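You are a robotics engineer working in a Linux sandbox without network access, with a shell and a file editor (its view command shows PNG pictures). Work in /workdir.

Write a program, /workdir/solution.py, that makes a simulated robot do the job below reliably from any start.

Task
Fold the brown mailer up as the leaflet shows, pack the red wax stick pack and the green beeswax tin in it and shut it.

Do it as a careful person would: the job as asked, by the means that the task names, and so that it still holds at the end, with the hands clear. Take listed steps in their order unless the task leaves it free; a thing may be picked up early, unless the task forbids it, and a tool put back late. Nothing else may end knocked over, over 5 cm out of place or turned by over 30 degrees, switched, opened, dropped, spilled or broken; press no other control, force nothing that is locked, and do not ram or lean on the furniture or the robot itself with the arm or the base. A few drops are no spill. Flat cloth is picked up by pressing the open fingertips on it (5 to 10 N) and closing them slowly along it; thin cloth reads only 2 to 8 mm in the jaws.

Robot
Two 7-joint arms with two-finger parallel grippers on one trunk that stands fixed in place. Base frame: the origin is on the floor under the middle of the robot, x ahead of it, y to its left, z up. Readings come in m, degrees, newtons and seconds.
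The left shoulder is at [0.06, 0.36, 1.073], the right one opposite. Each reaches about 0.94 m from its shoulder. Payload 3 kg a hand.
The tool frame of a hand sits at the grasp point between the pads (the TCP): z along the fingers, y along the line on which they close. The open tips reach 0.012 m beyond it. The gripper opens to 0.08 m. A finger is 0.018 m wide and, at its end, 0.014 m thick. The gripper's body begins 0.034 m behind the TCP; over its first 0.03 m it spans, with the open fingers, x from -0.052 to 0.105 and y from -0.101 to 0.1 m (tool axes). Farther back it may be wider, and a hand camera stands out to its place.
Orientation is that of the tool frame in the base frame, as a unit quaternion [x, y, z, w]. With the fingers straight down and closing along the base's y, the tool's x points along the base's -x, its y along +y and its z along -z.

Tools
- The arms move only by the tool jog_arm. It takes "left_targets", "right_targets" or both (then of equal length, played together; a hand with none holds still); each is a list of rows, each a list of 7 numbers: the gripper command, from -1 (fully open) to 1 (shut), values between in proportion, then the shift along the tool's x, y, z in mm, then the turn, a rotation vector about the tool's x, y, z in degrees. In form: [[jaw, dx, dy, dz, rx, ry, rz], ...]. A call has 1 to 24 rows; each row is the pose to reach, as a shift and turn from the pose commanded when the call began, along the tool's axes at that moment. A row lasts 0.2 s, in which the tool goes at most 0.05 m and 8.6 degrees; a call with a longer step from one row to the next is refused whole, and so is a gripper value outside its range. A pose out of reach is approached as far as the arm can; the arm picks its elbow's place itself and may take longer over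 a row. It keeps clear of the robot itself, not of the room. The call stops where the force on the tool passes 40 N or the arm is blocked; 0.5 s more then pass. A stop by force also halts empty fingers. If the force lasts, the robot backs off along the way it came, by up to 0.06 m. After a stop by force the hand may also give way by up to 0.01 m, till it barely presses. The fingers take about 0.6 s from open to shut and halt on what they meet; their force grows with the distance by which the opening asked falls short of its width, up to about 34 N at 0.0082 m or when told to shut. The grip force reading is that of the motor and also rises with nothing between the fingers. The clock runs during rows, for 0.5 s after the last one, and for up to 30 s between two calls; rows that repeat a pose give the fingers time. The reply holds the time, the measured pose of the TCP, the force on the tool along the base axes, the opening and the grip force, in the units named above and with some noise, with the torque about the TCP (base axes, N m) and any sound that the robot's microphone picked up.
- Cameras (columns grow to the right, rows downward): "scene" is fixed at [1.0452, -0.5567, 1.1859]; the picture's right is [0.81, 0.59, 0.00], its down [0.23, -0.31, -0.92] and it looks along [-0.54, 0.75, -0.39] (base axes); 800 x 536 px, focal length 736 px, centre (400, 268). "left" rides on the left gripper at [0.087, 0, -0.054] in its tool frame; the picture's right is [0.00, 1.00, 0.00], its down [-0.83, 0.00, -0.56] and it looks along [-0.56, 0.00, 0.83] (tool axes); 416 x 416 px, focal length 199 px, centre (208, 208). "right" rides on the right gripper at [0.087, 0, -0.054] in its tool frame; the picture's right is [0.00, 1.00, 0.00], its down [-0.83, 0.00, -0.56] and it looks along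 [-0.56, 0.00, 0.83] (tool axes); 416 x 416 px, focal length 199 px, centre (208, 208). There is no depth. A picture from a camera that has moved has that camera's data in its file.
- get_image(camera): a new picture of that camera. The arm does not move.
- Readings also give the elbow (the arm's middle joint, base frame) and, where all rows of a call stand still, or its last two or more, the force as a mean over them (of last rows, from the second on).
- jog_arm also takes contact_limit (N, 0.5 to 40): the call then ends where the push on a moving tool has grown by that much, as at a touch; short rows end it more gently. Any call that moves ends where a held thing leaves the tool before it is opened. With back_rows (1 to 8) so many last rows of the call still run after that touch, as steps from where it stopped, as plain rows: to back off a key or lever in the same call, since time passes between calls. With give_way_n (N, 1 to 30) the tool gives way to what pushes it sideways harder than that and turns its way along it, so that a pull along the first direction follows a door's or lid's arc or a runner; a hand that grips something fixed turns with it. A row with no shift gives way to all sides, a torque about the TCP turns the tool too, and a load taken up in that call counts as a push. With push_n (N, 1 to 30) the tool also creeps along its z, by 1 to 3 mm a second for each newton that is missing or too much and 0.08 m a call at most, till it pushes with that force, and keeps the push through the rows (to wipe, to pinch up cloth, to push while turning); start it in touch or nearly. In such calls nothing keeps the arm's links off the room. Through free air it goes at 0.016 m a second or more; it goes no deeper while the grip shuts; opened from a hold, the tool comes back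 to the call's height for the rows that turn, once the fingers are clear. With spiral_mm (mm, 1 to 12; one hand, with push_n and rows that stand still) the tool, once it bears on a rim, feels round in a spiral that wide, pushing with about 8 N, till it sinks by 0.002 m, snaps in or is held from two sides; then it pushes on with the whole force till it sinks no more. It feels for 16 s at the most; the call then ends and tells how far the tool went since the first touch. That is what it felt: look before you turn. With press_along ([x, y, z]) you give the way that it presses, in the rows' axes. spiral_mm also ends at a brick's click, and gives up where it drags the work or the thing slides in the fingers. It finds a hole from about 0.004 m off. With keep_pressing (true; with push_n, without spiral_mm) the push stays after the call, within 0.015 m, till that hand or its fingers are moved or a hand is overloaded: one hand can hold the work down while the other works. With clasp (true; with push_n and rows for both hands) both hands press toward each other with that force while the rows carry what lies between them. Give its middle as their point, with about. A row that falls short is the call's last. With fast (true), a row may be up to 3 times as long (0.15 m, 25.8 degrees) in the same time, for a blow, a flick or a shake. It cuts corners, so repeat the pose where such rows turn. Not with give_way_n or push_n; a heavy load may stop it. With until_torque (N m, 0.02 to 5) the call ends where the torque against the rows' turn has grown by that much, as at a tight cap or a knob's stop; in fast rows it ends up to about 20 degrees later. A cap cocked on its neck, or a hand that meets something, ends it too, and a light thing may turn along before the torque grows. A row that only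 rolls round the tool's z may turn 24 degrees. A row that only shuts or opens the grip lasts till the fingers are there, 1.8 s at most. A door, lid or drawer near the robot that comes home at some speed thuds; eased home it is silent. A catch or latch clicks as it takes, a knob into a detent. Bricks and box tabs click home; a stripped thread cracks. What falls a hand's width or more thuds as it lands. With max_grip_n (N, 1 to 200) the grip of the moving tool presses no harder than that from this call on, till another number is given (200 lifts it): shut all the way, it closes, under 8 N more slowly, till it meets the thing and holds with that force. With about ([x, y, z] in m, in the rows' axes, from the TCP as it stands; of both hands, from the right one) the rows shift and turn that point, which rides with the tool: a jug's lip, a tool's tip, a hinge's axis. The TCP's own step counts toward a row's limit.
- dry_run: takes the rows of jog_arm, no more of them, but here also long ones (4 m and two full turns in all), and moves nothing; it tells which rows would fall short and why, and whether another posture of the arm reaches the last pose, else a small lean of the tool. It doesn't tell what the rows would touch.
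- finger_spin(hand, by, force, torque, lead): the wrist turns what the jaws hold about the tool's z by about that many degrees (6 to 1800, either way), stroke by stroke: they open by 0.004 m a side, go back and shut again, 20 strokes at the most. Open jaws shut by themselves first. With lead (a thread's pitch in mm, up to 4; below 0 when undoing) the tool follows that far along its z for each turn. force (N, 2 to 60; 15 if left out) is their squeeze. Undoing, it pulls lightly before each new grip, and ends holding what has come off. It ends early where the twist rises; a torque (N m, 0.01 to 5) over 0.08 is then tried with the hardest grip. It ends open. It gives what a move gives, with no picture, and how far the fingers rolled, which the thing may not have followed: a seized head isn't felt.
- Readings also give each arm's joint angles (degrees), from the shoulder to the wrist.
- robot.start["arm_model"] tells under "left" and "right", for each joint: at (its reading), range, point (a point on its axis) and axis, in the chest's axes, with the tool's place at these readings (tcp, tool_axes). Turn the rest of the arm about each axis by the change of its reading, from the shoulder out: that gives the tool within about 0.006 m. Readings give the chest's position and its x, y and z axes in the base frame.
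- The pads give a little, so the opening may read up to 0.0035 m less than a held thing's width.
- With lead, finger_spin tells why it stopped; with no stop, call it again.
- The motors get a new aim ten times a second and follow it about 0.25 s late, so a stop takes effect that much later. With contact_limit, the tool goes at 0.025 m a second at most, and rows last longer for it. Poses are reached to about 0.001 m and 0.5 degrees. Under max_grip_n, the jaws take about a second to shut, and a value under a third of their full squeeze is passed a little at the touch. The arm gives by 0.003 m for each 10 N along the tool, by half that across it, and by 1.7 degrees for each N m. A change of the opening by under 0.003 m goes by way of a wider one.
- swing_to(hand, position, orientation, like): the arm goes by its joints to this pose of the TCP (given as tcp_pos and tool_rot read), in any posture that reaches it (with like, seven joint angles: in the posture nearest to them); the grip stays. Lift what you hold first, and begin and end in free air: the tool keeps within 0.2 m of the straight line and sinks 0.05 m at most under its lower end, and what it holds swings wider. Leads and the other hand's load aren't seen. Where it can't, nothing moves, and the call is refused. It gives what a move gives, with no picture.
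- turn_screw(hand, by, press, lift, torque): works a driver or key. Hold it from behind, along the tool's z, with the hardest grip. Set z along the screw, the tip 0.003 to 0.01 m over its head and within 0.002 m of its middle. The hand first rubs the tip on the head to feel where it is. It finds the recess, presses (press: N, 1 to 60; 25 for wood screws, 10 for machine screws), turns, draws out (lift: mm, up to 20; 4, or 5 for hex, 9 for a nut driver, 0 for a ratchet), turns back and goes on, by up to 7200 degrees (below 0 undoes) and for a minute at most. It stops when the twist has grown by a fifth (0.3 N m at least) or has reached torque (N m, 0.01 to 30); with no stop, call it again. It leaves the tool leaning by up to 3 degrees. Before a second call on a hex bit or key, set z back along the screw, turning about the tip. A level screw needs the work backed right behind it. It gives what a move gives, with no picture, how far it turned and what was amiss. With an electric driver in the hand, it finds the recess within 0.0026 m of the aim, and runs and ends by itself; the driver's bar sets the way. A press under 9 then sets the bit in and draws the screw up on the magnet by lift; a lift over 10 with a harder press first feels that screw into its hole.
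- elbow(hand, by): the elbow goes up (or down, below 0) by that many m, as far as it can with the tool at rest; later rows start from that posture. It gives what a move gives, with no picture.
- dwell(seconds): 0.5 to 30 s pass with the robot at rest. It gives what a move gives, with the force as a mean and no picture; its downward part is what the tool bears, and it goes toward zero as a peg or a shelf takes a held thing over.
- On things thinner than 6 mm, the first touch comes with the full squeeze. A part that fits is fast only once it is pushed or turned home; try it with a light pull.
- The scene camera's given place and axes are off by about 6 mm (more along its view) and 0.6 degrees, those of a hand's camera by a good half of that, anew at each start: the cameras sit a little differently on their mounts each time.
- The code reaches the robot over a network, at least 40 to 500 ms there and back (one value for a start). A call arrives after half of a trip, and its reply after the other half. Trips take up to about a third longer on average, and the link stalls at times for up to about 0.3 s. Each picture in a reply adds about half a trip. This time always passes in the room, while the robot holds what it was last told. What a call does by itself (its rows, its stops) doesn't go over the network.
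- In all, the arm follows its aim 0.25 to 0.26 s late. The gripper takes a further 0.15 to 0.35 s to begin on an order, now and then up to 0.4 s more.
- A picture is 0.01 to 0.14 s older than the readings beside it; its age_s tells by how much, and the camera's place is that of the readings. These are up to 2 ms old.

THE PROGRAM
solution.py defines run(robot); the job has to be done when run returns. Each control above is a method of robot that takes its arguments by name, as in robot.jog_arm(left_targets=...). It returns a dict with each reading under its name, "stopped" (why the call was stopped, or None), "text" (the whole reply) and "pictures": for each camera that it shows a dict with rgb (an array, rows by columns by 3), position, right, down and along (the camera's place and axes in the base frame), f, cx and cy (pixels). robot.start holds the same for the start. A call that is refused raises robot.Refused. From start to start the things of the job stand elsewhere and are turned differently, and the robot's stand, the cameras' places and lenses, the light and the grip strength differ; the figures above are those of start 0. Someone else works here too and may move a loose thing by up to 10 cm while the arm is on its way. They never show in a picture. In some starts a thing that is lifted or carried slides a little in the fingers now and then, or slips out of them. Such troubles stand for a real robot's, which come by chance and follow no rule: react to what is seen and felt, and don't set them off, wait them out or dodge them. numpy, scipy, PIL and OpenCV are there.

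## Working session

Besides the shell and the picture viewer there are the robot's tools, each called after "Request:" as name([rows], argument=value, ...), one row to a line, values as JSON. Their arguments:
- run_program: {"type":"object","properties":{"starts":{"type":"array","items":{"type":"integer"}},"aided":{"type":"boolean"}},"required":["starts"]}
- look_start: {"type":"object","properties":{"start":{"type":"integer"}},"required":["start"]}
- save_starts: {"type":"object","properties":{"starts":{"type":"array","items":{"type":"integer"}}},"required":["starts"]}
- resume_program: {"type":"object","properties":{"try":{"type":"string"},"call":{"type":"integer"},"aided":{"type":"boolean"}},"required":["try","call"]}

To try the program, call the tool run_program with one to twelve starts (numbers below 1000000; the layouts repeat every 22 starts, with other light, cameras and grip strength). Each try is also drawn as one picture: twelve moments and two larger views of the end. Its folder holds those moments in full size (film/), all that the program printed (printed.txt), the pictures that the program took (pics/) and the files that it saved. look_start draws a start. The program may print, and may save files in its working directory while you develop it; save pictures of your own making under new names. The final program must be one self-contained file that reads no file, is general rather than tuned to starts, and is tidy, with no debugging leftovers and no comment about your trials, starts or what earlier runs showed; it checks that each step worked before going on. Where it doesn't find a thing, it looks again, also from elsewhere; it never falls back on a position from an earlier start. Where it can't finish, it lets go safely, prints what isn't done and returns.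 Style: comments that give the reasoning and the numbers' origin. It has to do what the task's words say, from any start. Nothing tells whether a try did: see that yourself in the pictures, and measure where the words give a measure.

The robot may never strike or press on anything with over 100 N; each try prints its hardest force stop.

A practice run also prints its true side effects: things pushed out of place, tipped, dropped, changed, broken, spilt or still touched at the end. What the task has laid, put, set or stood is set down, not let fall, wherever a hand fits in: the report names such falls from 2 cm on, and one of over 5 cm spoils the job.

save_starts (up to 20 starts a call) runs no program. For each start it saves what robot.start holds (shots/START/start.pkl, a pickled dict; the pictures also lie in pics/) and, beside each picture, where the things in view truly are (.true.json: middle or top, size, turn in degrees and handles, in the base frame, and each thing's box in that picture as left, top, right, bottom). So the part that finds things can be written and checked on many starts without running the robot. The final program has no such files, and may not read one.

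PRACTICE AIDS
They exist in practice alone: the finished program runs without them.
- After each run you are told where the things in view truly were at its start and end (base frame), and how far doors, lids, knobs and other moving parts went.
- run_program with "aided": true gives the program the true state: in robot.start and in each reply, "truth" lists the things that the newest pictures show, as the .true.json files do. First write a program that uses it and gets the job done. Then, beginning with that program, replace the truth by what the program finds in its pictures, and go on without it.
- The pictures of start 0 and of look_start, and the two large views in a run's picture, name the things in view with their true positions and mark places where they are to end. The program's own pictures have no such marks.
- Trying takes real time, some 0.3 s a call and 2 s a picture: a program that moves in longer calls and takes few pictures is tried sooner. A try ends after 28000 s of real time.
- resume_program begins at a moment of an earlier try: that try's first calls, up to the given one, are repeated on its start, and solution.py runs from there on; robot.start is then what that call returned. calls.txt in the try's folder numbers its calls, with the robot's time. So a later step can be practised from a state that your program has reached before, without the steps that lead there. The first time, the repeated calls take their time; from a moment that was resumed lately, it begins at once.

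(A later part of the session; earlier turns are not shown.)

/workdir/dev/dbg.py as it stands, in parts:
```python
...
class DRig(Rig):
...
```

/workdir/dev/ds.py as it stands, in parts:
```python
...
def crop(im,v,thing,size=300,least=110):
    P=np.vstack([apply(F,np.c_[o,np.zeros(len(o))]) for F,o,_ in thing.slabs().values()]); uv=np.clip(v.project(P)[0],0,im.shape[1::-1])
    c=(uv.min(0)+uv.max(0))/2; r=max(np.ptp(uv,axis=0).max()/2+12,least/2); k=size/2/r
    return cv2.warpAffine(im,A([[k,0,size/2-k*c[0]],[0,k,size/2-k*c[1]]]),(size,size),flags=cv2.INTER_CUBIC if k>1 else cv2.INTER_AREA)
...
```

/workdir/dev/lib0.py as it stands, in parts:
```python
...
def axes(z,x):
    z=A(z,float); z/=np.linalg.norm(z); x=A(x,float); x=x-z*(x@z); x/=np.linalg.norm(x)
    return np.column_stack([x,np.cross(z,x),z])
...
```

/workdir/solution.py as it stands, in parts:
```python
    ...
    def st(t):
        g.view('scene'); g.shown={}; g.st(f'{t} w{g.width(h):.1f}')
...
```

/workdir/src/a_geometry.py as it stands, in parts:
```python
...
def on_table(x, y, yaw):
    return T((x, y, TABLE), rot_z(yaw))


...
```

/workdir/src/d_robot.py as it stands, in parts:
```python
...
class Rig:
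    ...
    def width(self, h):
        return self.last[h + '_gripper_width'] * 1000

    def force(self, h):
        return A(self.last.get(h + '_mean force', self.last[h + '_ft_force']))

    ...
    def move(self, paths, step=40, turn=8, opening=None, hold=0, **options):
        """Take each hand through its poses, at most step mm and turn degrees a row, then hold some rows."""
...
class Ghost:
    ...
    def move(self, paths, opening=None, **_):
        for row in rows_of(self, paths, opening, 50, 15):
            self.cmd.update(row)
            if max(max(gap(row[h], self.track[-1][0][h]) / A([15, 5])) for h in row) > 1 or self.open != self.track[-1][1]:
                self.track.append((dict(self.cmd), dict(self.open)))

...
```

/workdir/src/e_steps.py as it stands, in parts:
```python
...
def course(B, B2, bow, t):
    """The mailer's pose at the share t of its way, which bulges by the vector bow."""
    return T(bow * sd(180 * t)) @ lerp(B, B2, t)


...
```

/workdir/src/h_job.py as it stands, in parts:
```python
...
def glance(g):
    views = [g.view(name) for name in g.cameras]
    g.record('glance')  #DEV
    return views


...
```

Request:
resume_program(try="097_start3033", call=174, aided=true)

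```text
start 3033: the program ran to its end; ended at 285 s after 11 calls; force stops 0; side effects: none; picture: runs/098_start3033/film.png
truly, at the start (base frame, m): brown mailer middle [0.543, -0.065, 0.741], turned -58.0 degrees; red wax stick pack middle [0.535, 0.209, 0.748], turned -169.0 degrees; brown mailer inside top [0.547, -0.063, 0.743], turned -58.0 degrees; green beeswax tin middle [0.387, 0.039, 0.749], turned 51.0 degrees; brown mailer right outer wall middle [0.605, -0.166, 0.741], turned to -0.0 degrees (shut 90.0, open 0.0); brown mailer right front ear middle [0.531, -0.198, 0.741], turned to -0.0 degrees (shut 90.0, open 0.0); brown mailer right wall top middle [0.623, -0.195, 0.741], turned to -0.0 degrees (shut 90.0, open 0.0); brown mailer right inner wall middle [0.64, -0.223, 0.741], turned to -0.0 degrees (shut 90.0, open 0.0); brown mailer front wall middle [0.474, -0.107, 0.741], turned to 0.0 degrees (shut 90.0, open 0.0); brown mailer right back ear middle [0.668, -0.114, 0.741], turned to 0.0 degrees (shut 90.0, open 0.0); brown mailer back wall middle [0.613, -0.022, 0.741], turned to -0.0 degrees (shut 90.0, open 0.0); mailer leaflet middle [0.863, 0.161, 0.887], turned -45.0 degrees; brown mailer left lid wing middle [0.63, 0.105, 0.741], turned to 0.0 degrees (shut 90.0, open 0.0); brown mailer right lid wing middle [0.734, -0.064, 0.741], turned to 0.0 degrees (shut 90.0, open 0.0); brown mailer left back ear middle [0.556, 0.069, 0.741], turned to 0.0 degrees (shut 90.0, open 0.0); brown mailer left front ear middle [0.418, -0.015, 0.741], turned to -0.0 degrees (shut 90.0, open 0.0)
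truly, at the end (base frame, m): brown mailer middle [0.572, -0.059, 0.741], turned -70.0 degrees; red wax stick pack middle [0.56, 0.236, 0.748], turned 162.0 degrees; brown mailer inside top [0.576, -0.058, 0.743], turned -70.0 degrees; green beeswax tin middle [0.595, 0.303, 0.749], turned 51.0 degrees; brown mailer front wall middle [0.513, -0.081, 0.77], turned to 68.3 degrees (shut 90.0, open 0.0); brown mailer right front ear middle [0.551, -0.182, 0.769], turned to 0.0 degrees (shut 90.0, open 0.0); brown mailer lid middle [0.625, -0.04, 0.852], turned to 0.9 degrees (shut 90.0, open 0.0); brown mailer tuck flap middle [0.627, -0.039, 0.929], turned to 1.3 degrees (shut 90.0, open 0.0); brown mailer right lid wing middle [0.659, -0.133, 0.852], turned to 0.3 degrees (shut 90.0, open 0.0); brown mailer left front ear middle [0.477, 0.02, 0.769], turned to 0.0 degrees (shut 90.0, open 0.0); brown mailer back wall middle [0.622, -0.041, 0.772], turned to 87.1 degrees (shut 90.0, open 0.0); brown mailer left lid wing middle [0.591, 0.053, 0.852], turned to 0.5 degrees (shut 90.0, open 0.0); brown mailer right outer wall middle [0.613, -0.171, 0.742], turned to 0.2 degrees (shut 90.0, open 0.0); brown mailer right back ear middle [0.665, -0.139, 0.77], turned to -17.0 degrees (shut 90.0, open 0.0); brown mailer right wall top middle [0.625, -0.203, 0.742], turned to -0.4 degrees (shut 90.0, open 0.0); brown mailer left outer wall middle [0.532, 0.053, 0.742], turned to 0.0 degrees (shut 90.0, open 0.0)
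truly, parts that move: brown mailer right outer wall turns from 90 (shut) to 0 (open) degrees: -0 at the start, -0 to 0.2 on the way, 0.2 at the end; brown mailer right front ear turns from 90 (shut) to 0 (open) degrees: -0 at the start, -0 to -0 on the way, 0 at the end; brown mailer right wall top turns from 90 (shut) to 0 (open) degrees: -0 at the start, -0.5 to -0 on the way, -0.4 at the end; brown mailer right inner wall turns from 90 (shut) to 0 (open) degrees: -0 at the start, -0 to 0.6 on the way, 0.4 at the end; brown mailer front wall turns from 90 (shut) to 0 (open) degrees: 0 at the start, 0 to 131.8 on the way, 68.3 at the end; brown mailer right back ear turns from 90 (shut) to 0 (open) degrees: 0 at the start, -37.1 to 0.2 on the way, -17 at the end; brown mailer back wall turns from 90 (shut) to 0 (open) degrees: -0 at the start, -0.1 to 150.6 on the way, 87.1 at the end; brown mailer left lid wing turns from 90 (shut) to 0 (open) degrees: 0 at the start, 0 to 0.5 on the way, 0.5 at the end
```

```bash
cd /workdir/dev; ./O
```

```text
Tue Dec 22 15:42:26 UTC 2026
runs/098_start3033
M [487.2 -16.6 739.5] [-0.  0.  1.]
M [574.3 -59.8 739.4] [0. 0. 1.]
[487.2 -16.6] -50.102619550941576 [574.3 -59.8] -69.98265234291122 55.9
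[1] 273s start w55.9 r(25,-80,136|-0,-1,-1) F=70 B=89 rbe=-17 box(-2,-3,0)
[3] 275s at w35.7 r(23,-66,38|1,1,0) F=70 B=89 lbe=-17 rbe=-17 box(-2,-3,0)
[5] 278s shut w2.9 r(24,-65,38|0,0,-0) F=68 B=88 lbe=-17 rbe=-17 box(-1,0,0)
[7] 282s dragged w2.9 r(23,-67,38|1,-0,-0) F=68 B=87 lbe=-17 rbe=-17 box(-2,-2,-0)
[9] 283s open w36.0 r(23,-67,38|0,0,0) F=68 B=87 lbe=-17 rbe=-17 box(-2,-2,-0)
[11] 285s clear w36.0 r(24,-83,136|1,1,-0) F=68 B=87 lbe=-17 rbe=-17 box(-2,-2,-0)
```

```bash
cd /workdir/runs/097_start3033/pics; tail -12 ../../098_start3033/calls.txt | tr '\n' ';'; ls ../../098_start3033/pics | tail -8; python3 -c "
from PIL import Image
import glob
ns=['205_scene','211_scene',sorted(glob.glob('../../098_start3033/pics/*scene.png'))[-1][:-4],'206_left','207_right','198_left']
W=Image.new('RGB',(1500,950))
for i,n in enumerate(ns):
    im=Image.open(n+'.png').convert('RGB')
    im=im.crop((170,130,620,535)).resize((500,450)) if 'scene' in n else im.resize((500,500))
    W.paste(im,(i%3*500,i//3*450))
W.save('/tmp/v.png')"
```

```text
174 273.0 s get_image;175 273.2 s get_image;176 274.8 s jog_arm;177 274.9 s get_image;178 277.9 s jog_arm;179 278.0 s get_image;180 281.6 s jog_arm;181 281.7 s get_image;182 283.1 s jog_arm;183 283.2 s get_image;184 284.9 s jog_arm;185 284.9 s get_image;211_scene.json
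211_scene.png
213_scene.json
213_scene.png
215_scene.json
215_scene.png
217_scene.json
217_scene.png
```

View /tmp/v.png

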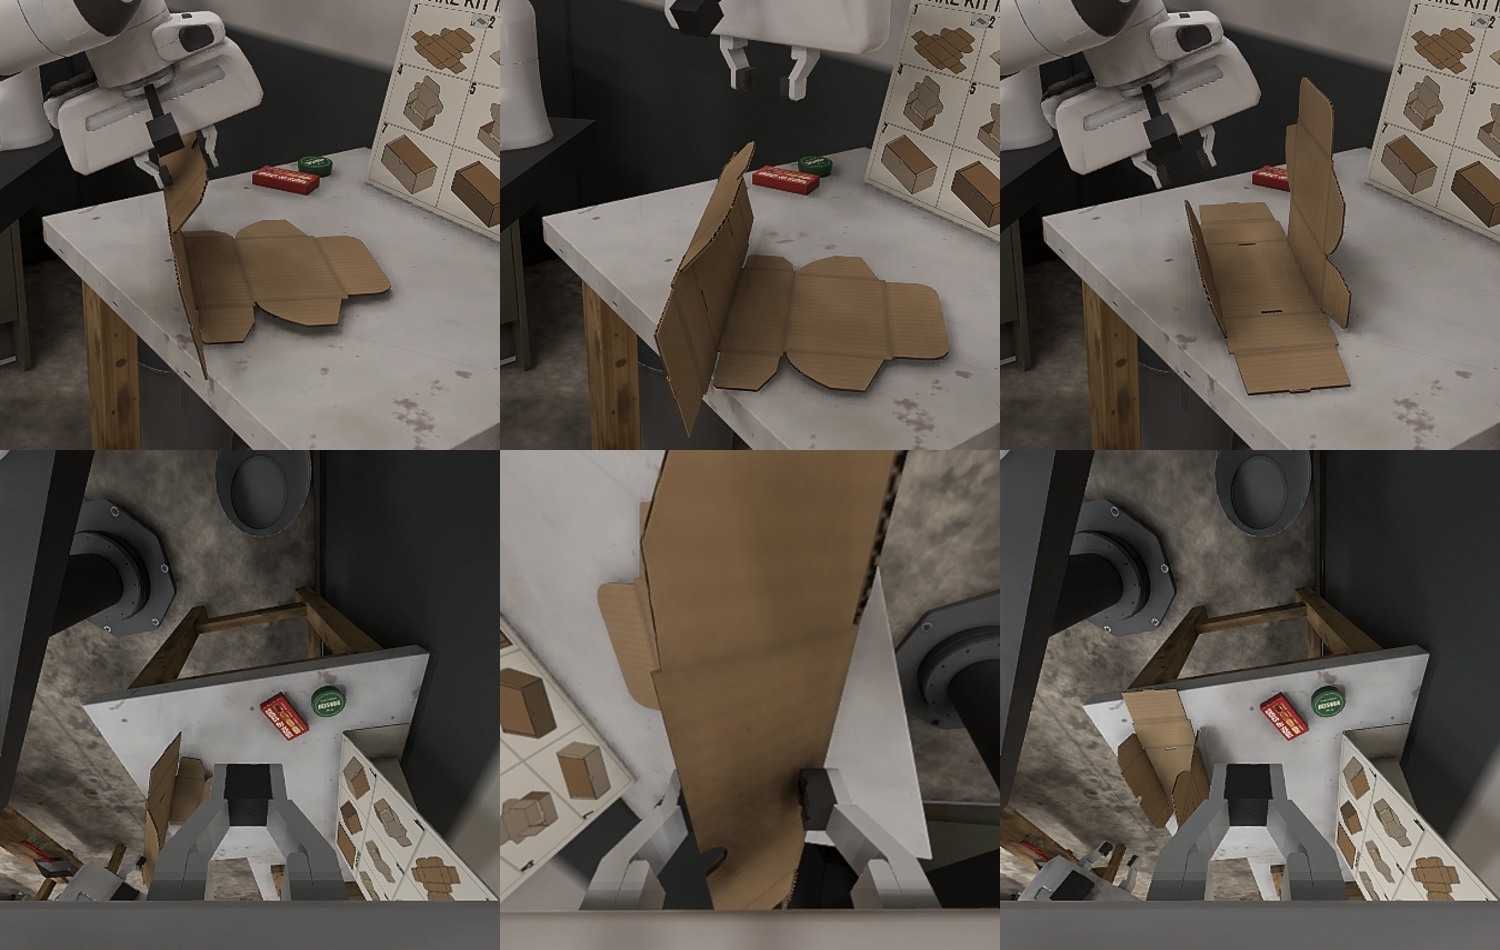

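```bash
cd /workdir/dev; ./P <<'E'
g=DRig(robot); h='right'; a=68.7
grasp, clear = (T((25, -51.5 - r * cd(a), 1.5 + r * sd(a)), axes((0, cd(a), -sd(a)), (1, 0, 0))) for r in (40, 80))
B=on_table(487.2,-16.6,-50.1)@T((-2,-3,0)); B2=on_table(574.3,-59.8,-70); g.B=B
time.sleep(.7)
g.move({h: [B @ clear, B @ grasp]}, opening=36, step=25)
g.move({h: g.cmd[h]}, opening=0, max_grip_n=20)
g.move({h: [up(course(B, B2, A([0,0,0]), t) @ grasp, 1) for t in np.linspace(0, 1, 7)] + [B2 @ grasp]}, step=8, turn=3, hold=1); g.B=B2; g.st('dragged')
for i in range(22):
    t=g.last['t']; g.move({h: g.cmd[h]}, opening=36, max_grip_n=200); w=g.width(h); t1=g.last['t']
    g.move({h: g.cmd[h]}, opening=0, max_grip_n=20)
    log(i,f"open {t1-t:.2f}s w{w:.1f}  shut {g.last['t']-t1:.2f}s w{g.width(h):.1f}",g.force(h))
    if time.time()-g.t0>150: break
E
```

```text
(no output)
```

Request:
resume_program(try="097_start3033", call=174, aided=true)

```text
start 3033: the program ran to its end; ended at 373 s after 47 calls; force stops 0; side effects: kit box front is still touched; picture: runs/099_start3033/film.png
truly, at the start (base frame, m): brown mailer middle [0.543, -0.065, 0.741], turned -58.0 degrees; red wax stick pack middle [0.535, 0.209, 0.748], turned -169.0 degrees; brown mailer inside top [0.547, -0.063, 0.743], turned -58.0 degrees; green beeswax tin middle [0.387, 0.039, 0.749], turned 51.0 degrees; brown mailer right outer wall middle [0.605, -0.166, 0.741], turned to -0.0 degrees (shut 90.0, open 0.0); brown mailer right front ear middle [0.531, -0.198, 0.741], turned to -0.0 degrees (shut 90.0, open 0.0); brown mailer right wall top middle [0.623, -0.195, 0.741], turned to -0.0 degrees (shut 90.0, open 0.0); brown mailer right inner wall middle [0.64, -0.223,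 0.741], turned to -0.0 degrees (shut 90.0, open 0.0); brown mailer front wall middle [0.474, -0.107, 0.741], turned to 0.0 degrees (shut 90.0, open 0.0); brown mailer right back ear middle [0.668, -0.114, 0.741], turned to 0.0 degrees (shut 90.0, open 0.0); brown mailer back wall middle [0.613, -0.022, 0.741], turned to -0.0 degrees (shut 90.0, open 0.0); mailer leaflet middle [0.863, 0.161, 0.887], turned -45.0 degrees; brown mailer left lid wing middle [0.63, 0.105, 0.741], turned to 0.0 degrees (shut 90.0, open 0.0); brown mailer right lid wing middle [0.734, -0.064, 0.741], turned to 0.0 degrees (shut 90.0, open 0.0); brown mailer left back ear middle [0.556, 0.069, 0.741], turned to 0.0 degrees (shut 90.0, open 0.0); brown mailer left front ear middle [0.418, -0.015, 0.741], turned to -0.0 degrees (shut 90.0, open 0.0)
truly, at the end (base frame, m): brown mailer middle [0.574, -0.061, 0.742], turned -70.0 degrees; red wax stick pack middle [0.56, 0.236, 0.748], turned 162.0 degrees; brown mailer inside top [0.577, -0.059, 0.743], turned -70.0 degrees; green beeswax tin middle [0.595, 0.303, 0.749], turned 51.0 degrees; brown mailer front wall middle [0.515, -0.082, 0.77], turned to 68.5 degrees (shut 90.0, open 0.0); brown mailer right front ear middle [0.552, -0.183, 0.769], turned to 0.0 degrees (shut 90.0, open 0.0); brown mailer right outer wall middle [0.615, -0.172, 0.742], turned to 0.1 degrees (shut 90.0, open 0.0); brown mailer back wall middle [0.625, -0.042, 0.772], turned to 83.0 degrees (shut 90.0, open 0.0); brown mailer left front ear middle [0.478, 0.019, 0.769], turned to 0.0 degrees (shut 90.0, open 0.0); brown mailer lid middle [0.634, -0.038, 0.852], turned to 0.5 degrees (shut 90.0, open 0.0); brown mailer right wall top middle [0.626, -0.204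, 0.742], turned to -0.4 degrees (shut 90.0, open 0.0); brown mailer right back ear middle [0.668, -0.139, 0.77], turned to -16.9 degrees (shut 90.0, open 0.0); brown mailer left outer wall middle [0.533, 0.051, 0.742], turned to 0.0 degrees (shut 90.0, open 0.0); brown mailer right lid wing middle [0.668, -0.132, 0.852], turned to 0.3 degrees (shut 90.0, open 0.0); brown mailer right inner wall middle [0.638, -0.235, 0.742], turned to 0.4 degrees (shut 90.0, open 0.0); brown mailer left back ear middle [0.595, 0.061, 0.77], turned to -16.9 degrees (shut 90.0, open 0.0)
truly, parts that move: brown mailer right outer wall turns from 90 (shut) to 0 (open) degrees: -0 at the start, -0 to 0.2 on the way, 0.1 at the end; brown mailer right front ear turns from 90 (shut) to 0 (open) degrees: -0 at the start, -0 to -0 on the way, 0 at the end; brown mailer right wall top turns from 90 (shut) to 0 (open) degrees: -0 at the start, -0.4 to -0 on the way, -0.4 at the end; brown mailer right inner wall turns from 90 (shut) to 0 (open) degrees: -0 at the start, -0 to 0.4 on the way, 0.4 at the end; brown mailer front wall turns from 90 (shut) to 0 (open) degrees: 0 at the start, 0 to 69.5 on the way, 68.5 at the end; brown mailer right back ear turns from 90 (shut) to 0 (open) degrees: 0 at the start, -17 to 0 on the way, -16.9 at the end; brown mailer back wall turns from 90 (shut) to 0 (open) degrees: -0 at the start, -0 to 89.3 on the way, 83 at the end; brown mailer left lid wing turns from 90 (shut) to 0 (open) degrees: 0 at the start, 0 to 0.5 on the way, 0.5 at the end
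```

```bash
cd /workdir/dev; ./O; grep -n "opening=" ../src/[deh]_*.py | grep "g.cmd\[.\]}" 
```

```text
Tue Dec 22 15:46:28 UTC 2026
runs/099_start3033
[3] 282s dragged r(24,-67,38|-1,-0,0) F=69 B=88 lbe=-17 rbe=-17 box(1,-2,0)
0 open 1.30s w36.0  shut 3.00s w3.1 [ 0.1  0.1 -0.2]
1 open 1.20s w35.8  shut 2.90s w2.8 [ 0.1 -0.1  0. ]
2 open 1.20s w35.8  shut 2.80s w2.9 [ 0.  0. -0.]
3 open 1.20s w35.9  shut 2.90s w2.8 [-0.   0.1  0. ]
4 open 1.20s w35.8  shut 2.90s w3.0 [-0.1  0.2  0.2]
5 open 1.10s w35.8  shut 3.00s w2.6 [-0.1 -0.1  0. ]
6 open 1.10s w35.8  shut 2.90s w3.0 [-0.1  0.1  0. ]
7 open 1.20s w35.9  shut 2.90s w2.7 [-0.1  0.1 -0.1]
8 open 1.20s w35.8  shut 3.00s w2.8 [-0.1  0.2  0. ]
9 open 1.30s w35.6  shut 3.10s w2.9 [0.1 0.  0. ]
10 open 1.10s w35.6  shut 2.90s w2.7 [0.1 0.  0. ]
11 open 1.20s w35.8  shut 2.80s w2.7 [-0.1  0.   0.1]
12 open 1.20s w35.9  shut 2.90s w3.0 [-0.  -0.  -0.1]
13 open 1.20s w35.8  shut 2.80s w2.7 [ 0.1 -0.2  0.1]
14 open 1.20s w35.8  shut 3.00s w2.9 [0.  0.1 0.2]
15 open 1.20s w35.8  shut 2.90s w3.1 [-0.1 -0.1  0.7]
16 open 1.20s w36.1  shut 2.90s w3.1 [0.1 0.1 0.1]
17 open 1.30s w35.8  shut 3.40s w2.8 [-0.1  0.   0.2]
18 open 1.10s w36.0  shut 3.10s w2.7 [-0.1  0.1 -0.1]
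19 open 1.20s w35.6  shut 2.90s w3.0 [0.2 0.  0.1]
20 open 1.40s w35.7  shut 2.90s w2.7 [0.1 0.1 0.1]
21 open 1.20s w35.6  shut 2.80s w2.7 [ 0.  -0.1  0. ]
../src/e_steps.py:170:    g.move({H: on_raised_flap(B, m, 50, 10), P: g.cmd[P]}, opening={H: 56, P: 0})
../src/e_steps.py:187:    g.move({H: on_raised_flap(B, m, 0, 7), P: g.cmd[P]}, opening={H: 56, P: 0})
../src/e_steps.py:293:    g.move({h: g.cmd[h]}, opening=0, max_grip_n=15)
../src/e_steps.py:297:    g.move({h: g.cmd[h]}, opening=ROLLING, max_grip_n=200)
../src/e_steps.py:373:        g.move({h: g.cmd[h]}, opening=30, hold=4, max_grip_n=200)
../src/e_steps.py:376:        g.move({h: g.cmd[h]}, opening=opening, hold=5)
../src/e_steps.py:390:        g.move({h: g.cmd[h]}, opening=30, hold=2)
../src/e_steps.py:394:    g.move({h: g.cmd[h]}, opening=80, hold=2)  # else the inner wall springs open and hooks the finger
../src/e_steps.py:423:    g.move({P: g.cmd[P]}, opening=40)
../src/e_steps.py:467:        g.move({P: g.cmd[P]}, opening=32)
../src/e_steps.py:473:    g.move({P: g.cmd[P]}, opening=44)
../src/e_steps.py:529:    g.move({h: g.cmd[h]}, opening=0, max_grip_n=20)
../src/e_steps.py:532:    g.move({h: g.cmd[h]}, opening=36, max_grip_n=200)
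../src/e_steps.py:586:    g.move({h: g.cmd[h]}, opening=0, max_grip_n=20)
../src/e_steps.py:600:    g.move({h: g.cmd[h]}, opening=opening, hold=2, max_grip_n=200)
../src/h_job.py:113:                g.move({h: g.cmd[h]}, opening=80, hold=3, max_grip_n=200)
```

```bash
cd /workdir/dev; ./P <<'E'
g=DRig(robot); h='right'; a=68.7
grasp, clear = (T((25, -51.5 - r * cd(a), 1.5 + r * sd(a)), axes((0, cd(a), -sd(a)), (1, 0, 0))) for r in (40, 80))
B2=on_table(574.3,-59.8,-70); g.B=B2; g.cmd[h]=B2@grasp
log(robot.start['text'][:900])
def st(t):
    g.shown={}; g.st(f'{t} w{g.width(h):.1f}')
st('dragged')
g.move({h: g.cmd[h]}, opening=36, max_grip_n=200); st('open')
g.move({h: [B2 @ clear, up(B2 @ clear, 60)]}, step=25); st('clear'); glance(g); st('end')
E
```

```text
(no output)
```

Request:
resume_program(try="097_start3033", call=177, aided=true)

```text
start 3033: the program ran to its end; ended at 285 s after 5 calls; force stops 0; side effects: kit box front is still touched; picture: runs/100_start3033/film.png
truly, at the start (base frame, m): brown mailer middle [0.543, -0.065, 0.741], turned -58.0 degrees; red wax stick pack middle [0.535, 0.209, 0.748], turned -169.0 degrees; brown mailer inside top [0.547, -0.063, 0.743], turned -58.0 degrees; green beeswax tin middle [0.387, 0.039, 0.749], turned 51.0 degrees; brown mailer right outer wall middle [0.605, -0.166, 0.741], turned to -0.0 degrees (shut 90.0, open 0.0); brown mailer right front ear middle [0.531, -0.198, 0.741], turned to -0.0 degrees (shut 90.0, open 0.0); brown mailer right wall top middle [0.623, -0.195, 0.741], turned to -0.0 degrees (shut 90.0, open 0.0); brown mailer right inner wall middle [0.64, -0.223, 0.741], turned to -0.0 degrees (shut 90.0, open 0.0); brown mailer front wall middle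 [0.474, -0.107, 0.741], turned to 0.0 degrees (shut 90.0, open 0.0); brown mailer right back ear middle [0.668, -0.114, 0.741], turned to 0.0 degrees (shut 90.0, open 0.0); brown mailer back wall middle [0.613, -0.022, 0.741], turned to -0.0 degrees (shut 90.0, open 0.0); mailer leaflet middle [0.863, 0.161, 0.887], turned -45.0 degrees; brown mailer left lid wing middle [0.63, 0.105, 0.741], turned to 0.0 degrees (shut 90.0, open 0.0); brown mailer right lid wing middle [0.734, -0.064, 0.741], turned to 0.0 degrees (shut 90.0, open 0.0); brown mailer left back ear middle [0.556, 0.069, 0.741], turned to 0.0 degrees (shut 90.0, open 0.0); brown mailer left front ear middle [0.418, -0.015, 0.741], turned to -0.0 degrees (shut 90.0, open 0.0)
truly, at the end (base frame, m): brown mailer middle [0.487, -0.092, 0.805], turned -70.0 degrees; red wax stick pack middle [0.56, 0.236, 0.748], turned 162.0 degrees; brown mailer inside top [0.489, -0.091, 0.802], turned -70.0 degrees; green beeswax tin middle [0.595, 0.303, 0.749], turned 51.0 degrees; brown mailer front wall middle [0.493, -0.09, 0.879], turned to 51.1 degrees (shut 90.0, open 0.0); brown mailer right front ear middle [0.529, -0.191, 0.878], turned to 0.0 degrees (shut 90.0, open 0.0); brown mailer right outer wall middle [0.527, -0.204, 0.805], turned to 0.0 degrees (shut 90.0, open 0.0); brown mailer left front ear middle [0.456, 0.011, 0.878], turned to 0.0 degrees (shut 90.0, open 0.0); brown mailer back wall middle [0.527, -0.077, 0.754], turned to 74.8 degrees (shut 90.0, open 0.0); brown mailer right wall top middle [0.539, -0.236, 0.805], turned to -0.4 degrees (shut 90.0, open 0.0); brown mailer right back ear middle [0.561, -0.178, 0.748], turned to -14.7 degrees (shut 90.0, open 0.0); brown mailer left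 outer wall middle [0.446, 0.02, 0.805], turned to 0.0 degrees (shut 90.0, open 0.0); brown mailer lid middle [0.602, -0.05, 0.752], turned to 0.4 degrees (shut 90.0, open 0.0); brown mailer right inner wall middle [0.55, -0.267, 0.805], turned to 0.4 degrees (shut 90.0, open 0.0); brown mailer right lid wing middle [0.636, -0.143, 0.752], turned to 0.3 degrees (shut 90.0, open 0.0); brown mailer left back ear middle [0.489, 0.022, 0.748], turned to -15.0 degrees (shut 90.0, open 0.0)
truly, parts that move: brown mailer right outer wall turns from 90 (shut) to 0 (open) degrees: -0 at the start, -0 to 0.1 on the way, 0 at the end; brown mailer right front ear turns from 90 (shut) to 0 (open) degrees: -0 at the start, -0 to -0 on the way, 0 at the end; brown mailer right wall top turns from 90 (shut) to 0 (open) degrees: -0 at the start, -0.4 to -0 on the way, -0.4 at the end; brown mailer right inner wall turns from 90 (shut) to 0 (open) degrees: -0 at the start, -0 to 0.4 on the way, 0.4 at the end; brown mailer front wall turns from 90 (shut) to 0 (open) degrees: 0 at the start, 0 to 69.6 on the way, 51.1 at the end; brown mailer right back ear turns from 90 (shut) to 0 (open) degrees: 0 at the start, -17 to 0 on the way, -14.7 at the end; brown mailer back wall turns from 90 (shut) to 0 (open) degrees: -0 at the start, -0 to 89.3 on the way, 74.8 at the end; brown mailer left lid wing turns from 90 (shut) to 0 (open) degrees: 0 at the start, 0 to 0.5 on the way, 0.5 at the end
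```

```bash
cd /workdir/dev; ./O
```

```text
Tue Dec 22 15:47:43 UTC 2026
runs/100_start3033
t: 281.8
left_tcp_pos: [0.405, 0.3446, 1.0221]
left_tool_rot: [0.461, 0.887, 0.001, 0.002]
left_ft_force: [-0.2, -0.1, 1.1]
left_moment: [0.0, -0.01, -0.03]
left_gripper_width: 0.0
left_finger_force: 32.0
left_joint angles: [-101.6, 82.7, 117.5, 152.0, -62.3, 95.8, -1.3]
left_elbow: [0.0703, 0.6763, 1.1502]
right_tcp_pos: [0.5174, -0.1073, 0.7896]
right_tool_rot: [0.806, -0.563, 0.106, -0.15]
right_ft_force: [0.3, -0.1, -0.8]
right_moment: [-0.04, 0.01, -0.03]
right_gripper_width: 0.0024
right_finger_force: 20.6
right_joint angles: [-37.2, 49.8, 57.7, 132.3, -104.4, 34.3, -9.6]
right_elbow: [0.3143, -0.4689, 1.2425]
right joints allow a turn about the tool's z of: [140.0, -200.0]
chest position: [0.0, 0.0001, 1.0732]
chest axes: [[1.0, 0.0, 0.0], [0.0, 1.0, 0.0], [0.0, 0.0, 1.0]]
[0] 282s dragged w2.4 r(25,-65,38|0,0,-1) F=69 B=87 lbe=-17 rbe=-17 box(0,-0,0) t1
[1] 283s open w35.9 r(25,-65,38|-0,0,-0) F=69 B=83 lbe=-17 rbe=-17 box(0,12,0) t3
[2] 285s clear w35.9 r(25,-80,135|-0,-0,0) F=51 B=-2 lbe=-15 rbe=-15 box(0,-134,0) t77
[5] 285s end w35.9 r(25,-80,135|-0,-0,0) F=51 B=-2 lbe=-15 rbe=-15 box(0,-134,0) t77
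```

```bash
cd /workdir; cp /tmp/solution_097.py /workdir/solution.py; wc solution.py; grep -n "max_grip_n" src/*.py; sed -n 480,580p src/e_steps.py
```

```text
  2520  16453 118525 solution.py
src/e_steps.py:293:    g.move({h: g.cmd[h]}, opening=0, max_grip_n=15)
src/e_steps.py:297:    g.move({h: g.cmd[h]}, opening=ROLLING, max_grip_n=200)
src/e_steps.py:373:        g.move({h: g.cmd[h]}, opening=30, hold=4, max_grip_n=200)
src/e_steps.py:420:    g.move({P: at(48, 48)}, opening=8, hold=3, max_grip_n=200)
src/e_steps.py:529:    g.move({h: g.cmd[h]}, opening=0, max_grip_n=20)
src/e_steps.py:532:    g.move({h: g.cmd[h]}, opening=36, max_grip_n=200)
src/e_steps.py:586:    g.move({h: g.cmd[h]}, opening=0, max_grip_n=20)
src/e_steps.py:600:    g.move({h: g.cmd[h]}, opening=opening, hold=2, max_grip_n=200)
src/h_job.py:113:                g.move({h: g.cmd[h]}, opening=80, hold=3, max_grip_n=200)
    # The flap has pushed the front wall out a little on its way in: ease that upright again.
    g.move({P: [across(B, m, -40, 75), across(B, m, -105, 75), across(B, m, -105, 48)]}, step=20)
    g.move({P: across(B, m, -89, 48)}, step=2, hold=2)
    with contextlib.suppress(Amiss):
        g.press(P, 3.5, B[:3, 1], 2, 1.5, travel=5)
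    g.st('tidied')  #DEV
    g.move({P: [across(B, m, -100, 48), across(B, m, -100, 130)]}, step=20)
    g.move({H: [up(g.cmd[H], 8), from_side(B, -m, 140, -10, 130, 68)]})


# ---------------------------------------------------------------------------------------------
# Moving the mailer from B to B2
# ---------------------------------------------------------------------------------------------

def course(B, B2, bow, t):
    """The mailer's pose at the share t of its way, which bulges by the vector bow."""
    return T(bow * sd(180 * t)) @ lerp(B, B2, t)


def slide_blank(g, B, B2, bow, P, turns, sense):
    """Take the flat blank along between two shut hands, set in opposite corners of ear and side flap."""
    def both(F, z, slack):
        poses = {}
        for h, m, turn in zip((P, other(P)), (-1, 1), turns):
            half = A([14, 9] if turn % 180 else [9, 14])  # of the two shut tips
            corner = (A([132, 53]) + half + slack) * (m, m * sense)
            poses[h] = F @ T((*corner, z), axes(DOWN, (cd(turn), sd(turn), 0)))
        return poses

    g.enter(both(B, 110, 9))
    g.move(both(B, 26, 9), opening=0, step=25)
    g.feel_down(both(B, 8, 9))
    g.move(both(B, 3, 9), step=1.5)
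    for h, pose in both(B, 1.3, 9).items():
        g.settle(h, pose)
    low = {h: (g.cmd[h] - pose)[2, 3] for h, pose in both(B, 1.3, 9).items()}
    for t in np.linspace(0, 1, int(max(gap(B, B2) / A([22, 8]))) + 2):
        g.move({h: up(pose, low[h]) for h, pose in both(course(B, B2, bow, t), 1.3, .8).items()}, step=2.5, hold=1)
        g.st('slide')  #DEV
        for h in HANDS if g.real else ():  # keep the tips between the table and the card's top
            low[h] += .7 * (TABLE + 1.3 - g.pose(h)[2, 3])
    g.move(both(B2, 3, 6), step=3)
    g.move(both(B2, 110, 9))


def pinch_and_drag(g, h, grasp, clear, B, B2, bow):
    """grasp and clear are the hand's poses on a wall and off it, in the mailer's frame."""
    g.enter({h: up(B @ clear, 60)})
    g.move({h: [B @ clear, B @ grasp]}, opening=36, step=25)
    g.move({h: g.cmd[h]}, opening=0, max_grip_n=20)
    g.move({h: [up(course(B, B2, bow, t) @ grasp, 1) for t in np.linspace(0, 1, 7)] + [B2 @ grasp]}, step=8, turn=3, hold=1)
    g.st('dragged')  #DEV
    g.move({h: g.cmd[h]}, opening=36, max_grip_n=200)
    g.move({h: [B2 @ clear, up(B2 @ clear, 60)]}, step=25)


def drag_by_front(g, B, B2, bow, h, m, a):
    """Pinch the front wall, which stands at the angle a, beside its notch."""
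    grasp, clear = (T((25, -51.5 - r * cd(a), 1.5 + r * sd(a)), axes((0, cd(a), -sd(a)), (m, 0, 0))) for r in (40, 80))
    pinch_and_drag(g, h, grasp, clear, B, B2, bow)


def drag_by_side(g, B, B2, bow, h, m):
    pinch_and_drag(g, h, *(outward(np.eye(4), m, 85, -15, z) for z in (38, 80)), B, B2, bow)


# ---------------------------------------------------------------------------------------------
# The goods
# ---------------------------------------------------------------------------------------------

GRIP_HEIGHT = 6  # of the fingertips over a good's underside
LEAN = 32        # of a hand that has to reach far


def offset_on(good, lean):
    """Where along it the pack is gripped: 8 mm off its middle, so that the hand clears the lid with
    the pack right at the back, or, from afar, near its end."""
    return 0 if good.colour == 'green' else -15 if lean else 8


def over(M, turn, offset, z, lean=0):
    """A hand over the good that lies at M, turned about it and shifted toward its own camera.

    It reaches farther if it leans away from that camera."""
    return M @ T(R=rot_z(turn)) @ T((offset + 8 * sd(lean), 0, GRIP_HEIGHT + z + 2 * sd(lean)), axes((sd(lean), 0, -cd(lean)), (1, 0, 0)))


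def in_hand(g):
    """The good that is held, placed relative to where it was gripped."""
    good = copy.copy(g.held)
    good.state, good.ground = {}, g.pose(g.grasp[0]) @ g.grasp[1]
    return good


def out_of_hand(g):
    """Note that the good has left the hand; it will be sought under it."""
    g.held.put_at(in_hand(g).pose)
    g.held = None


def grip(g, M, good, h, turn, offset, lean=0):
```

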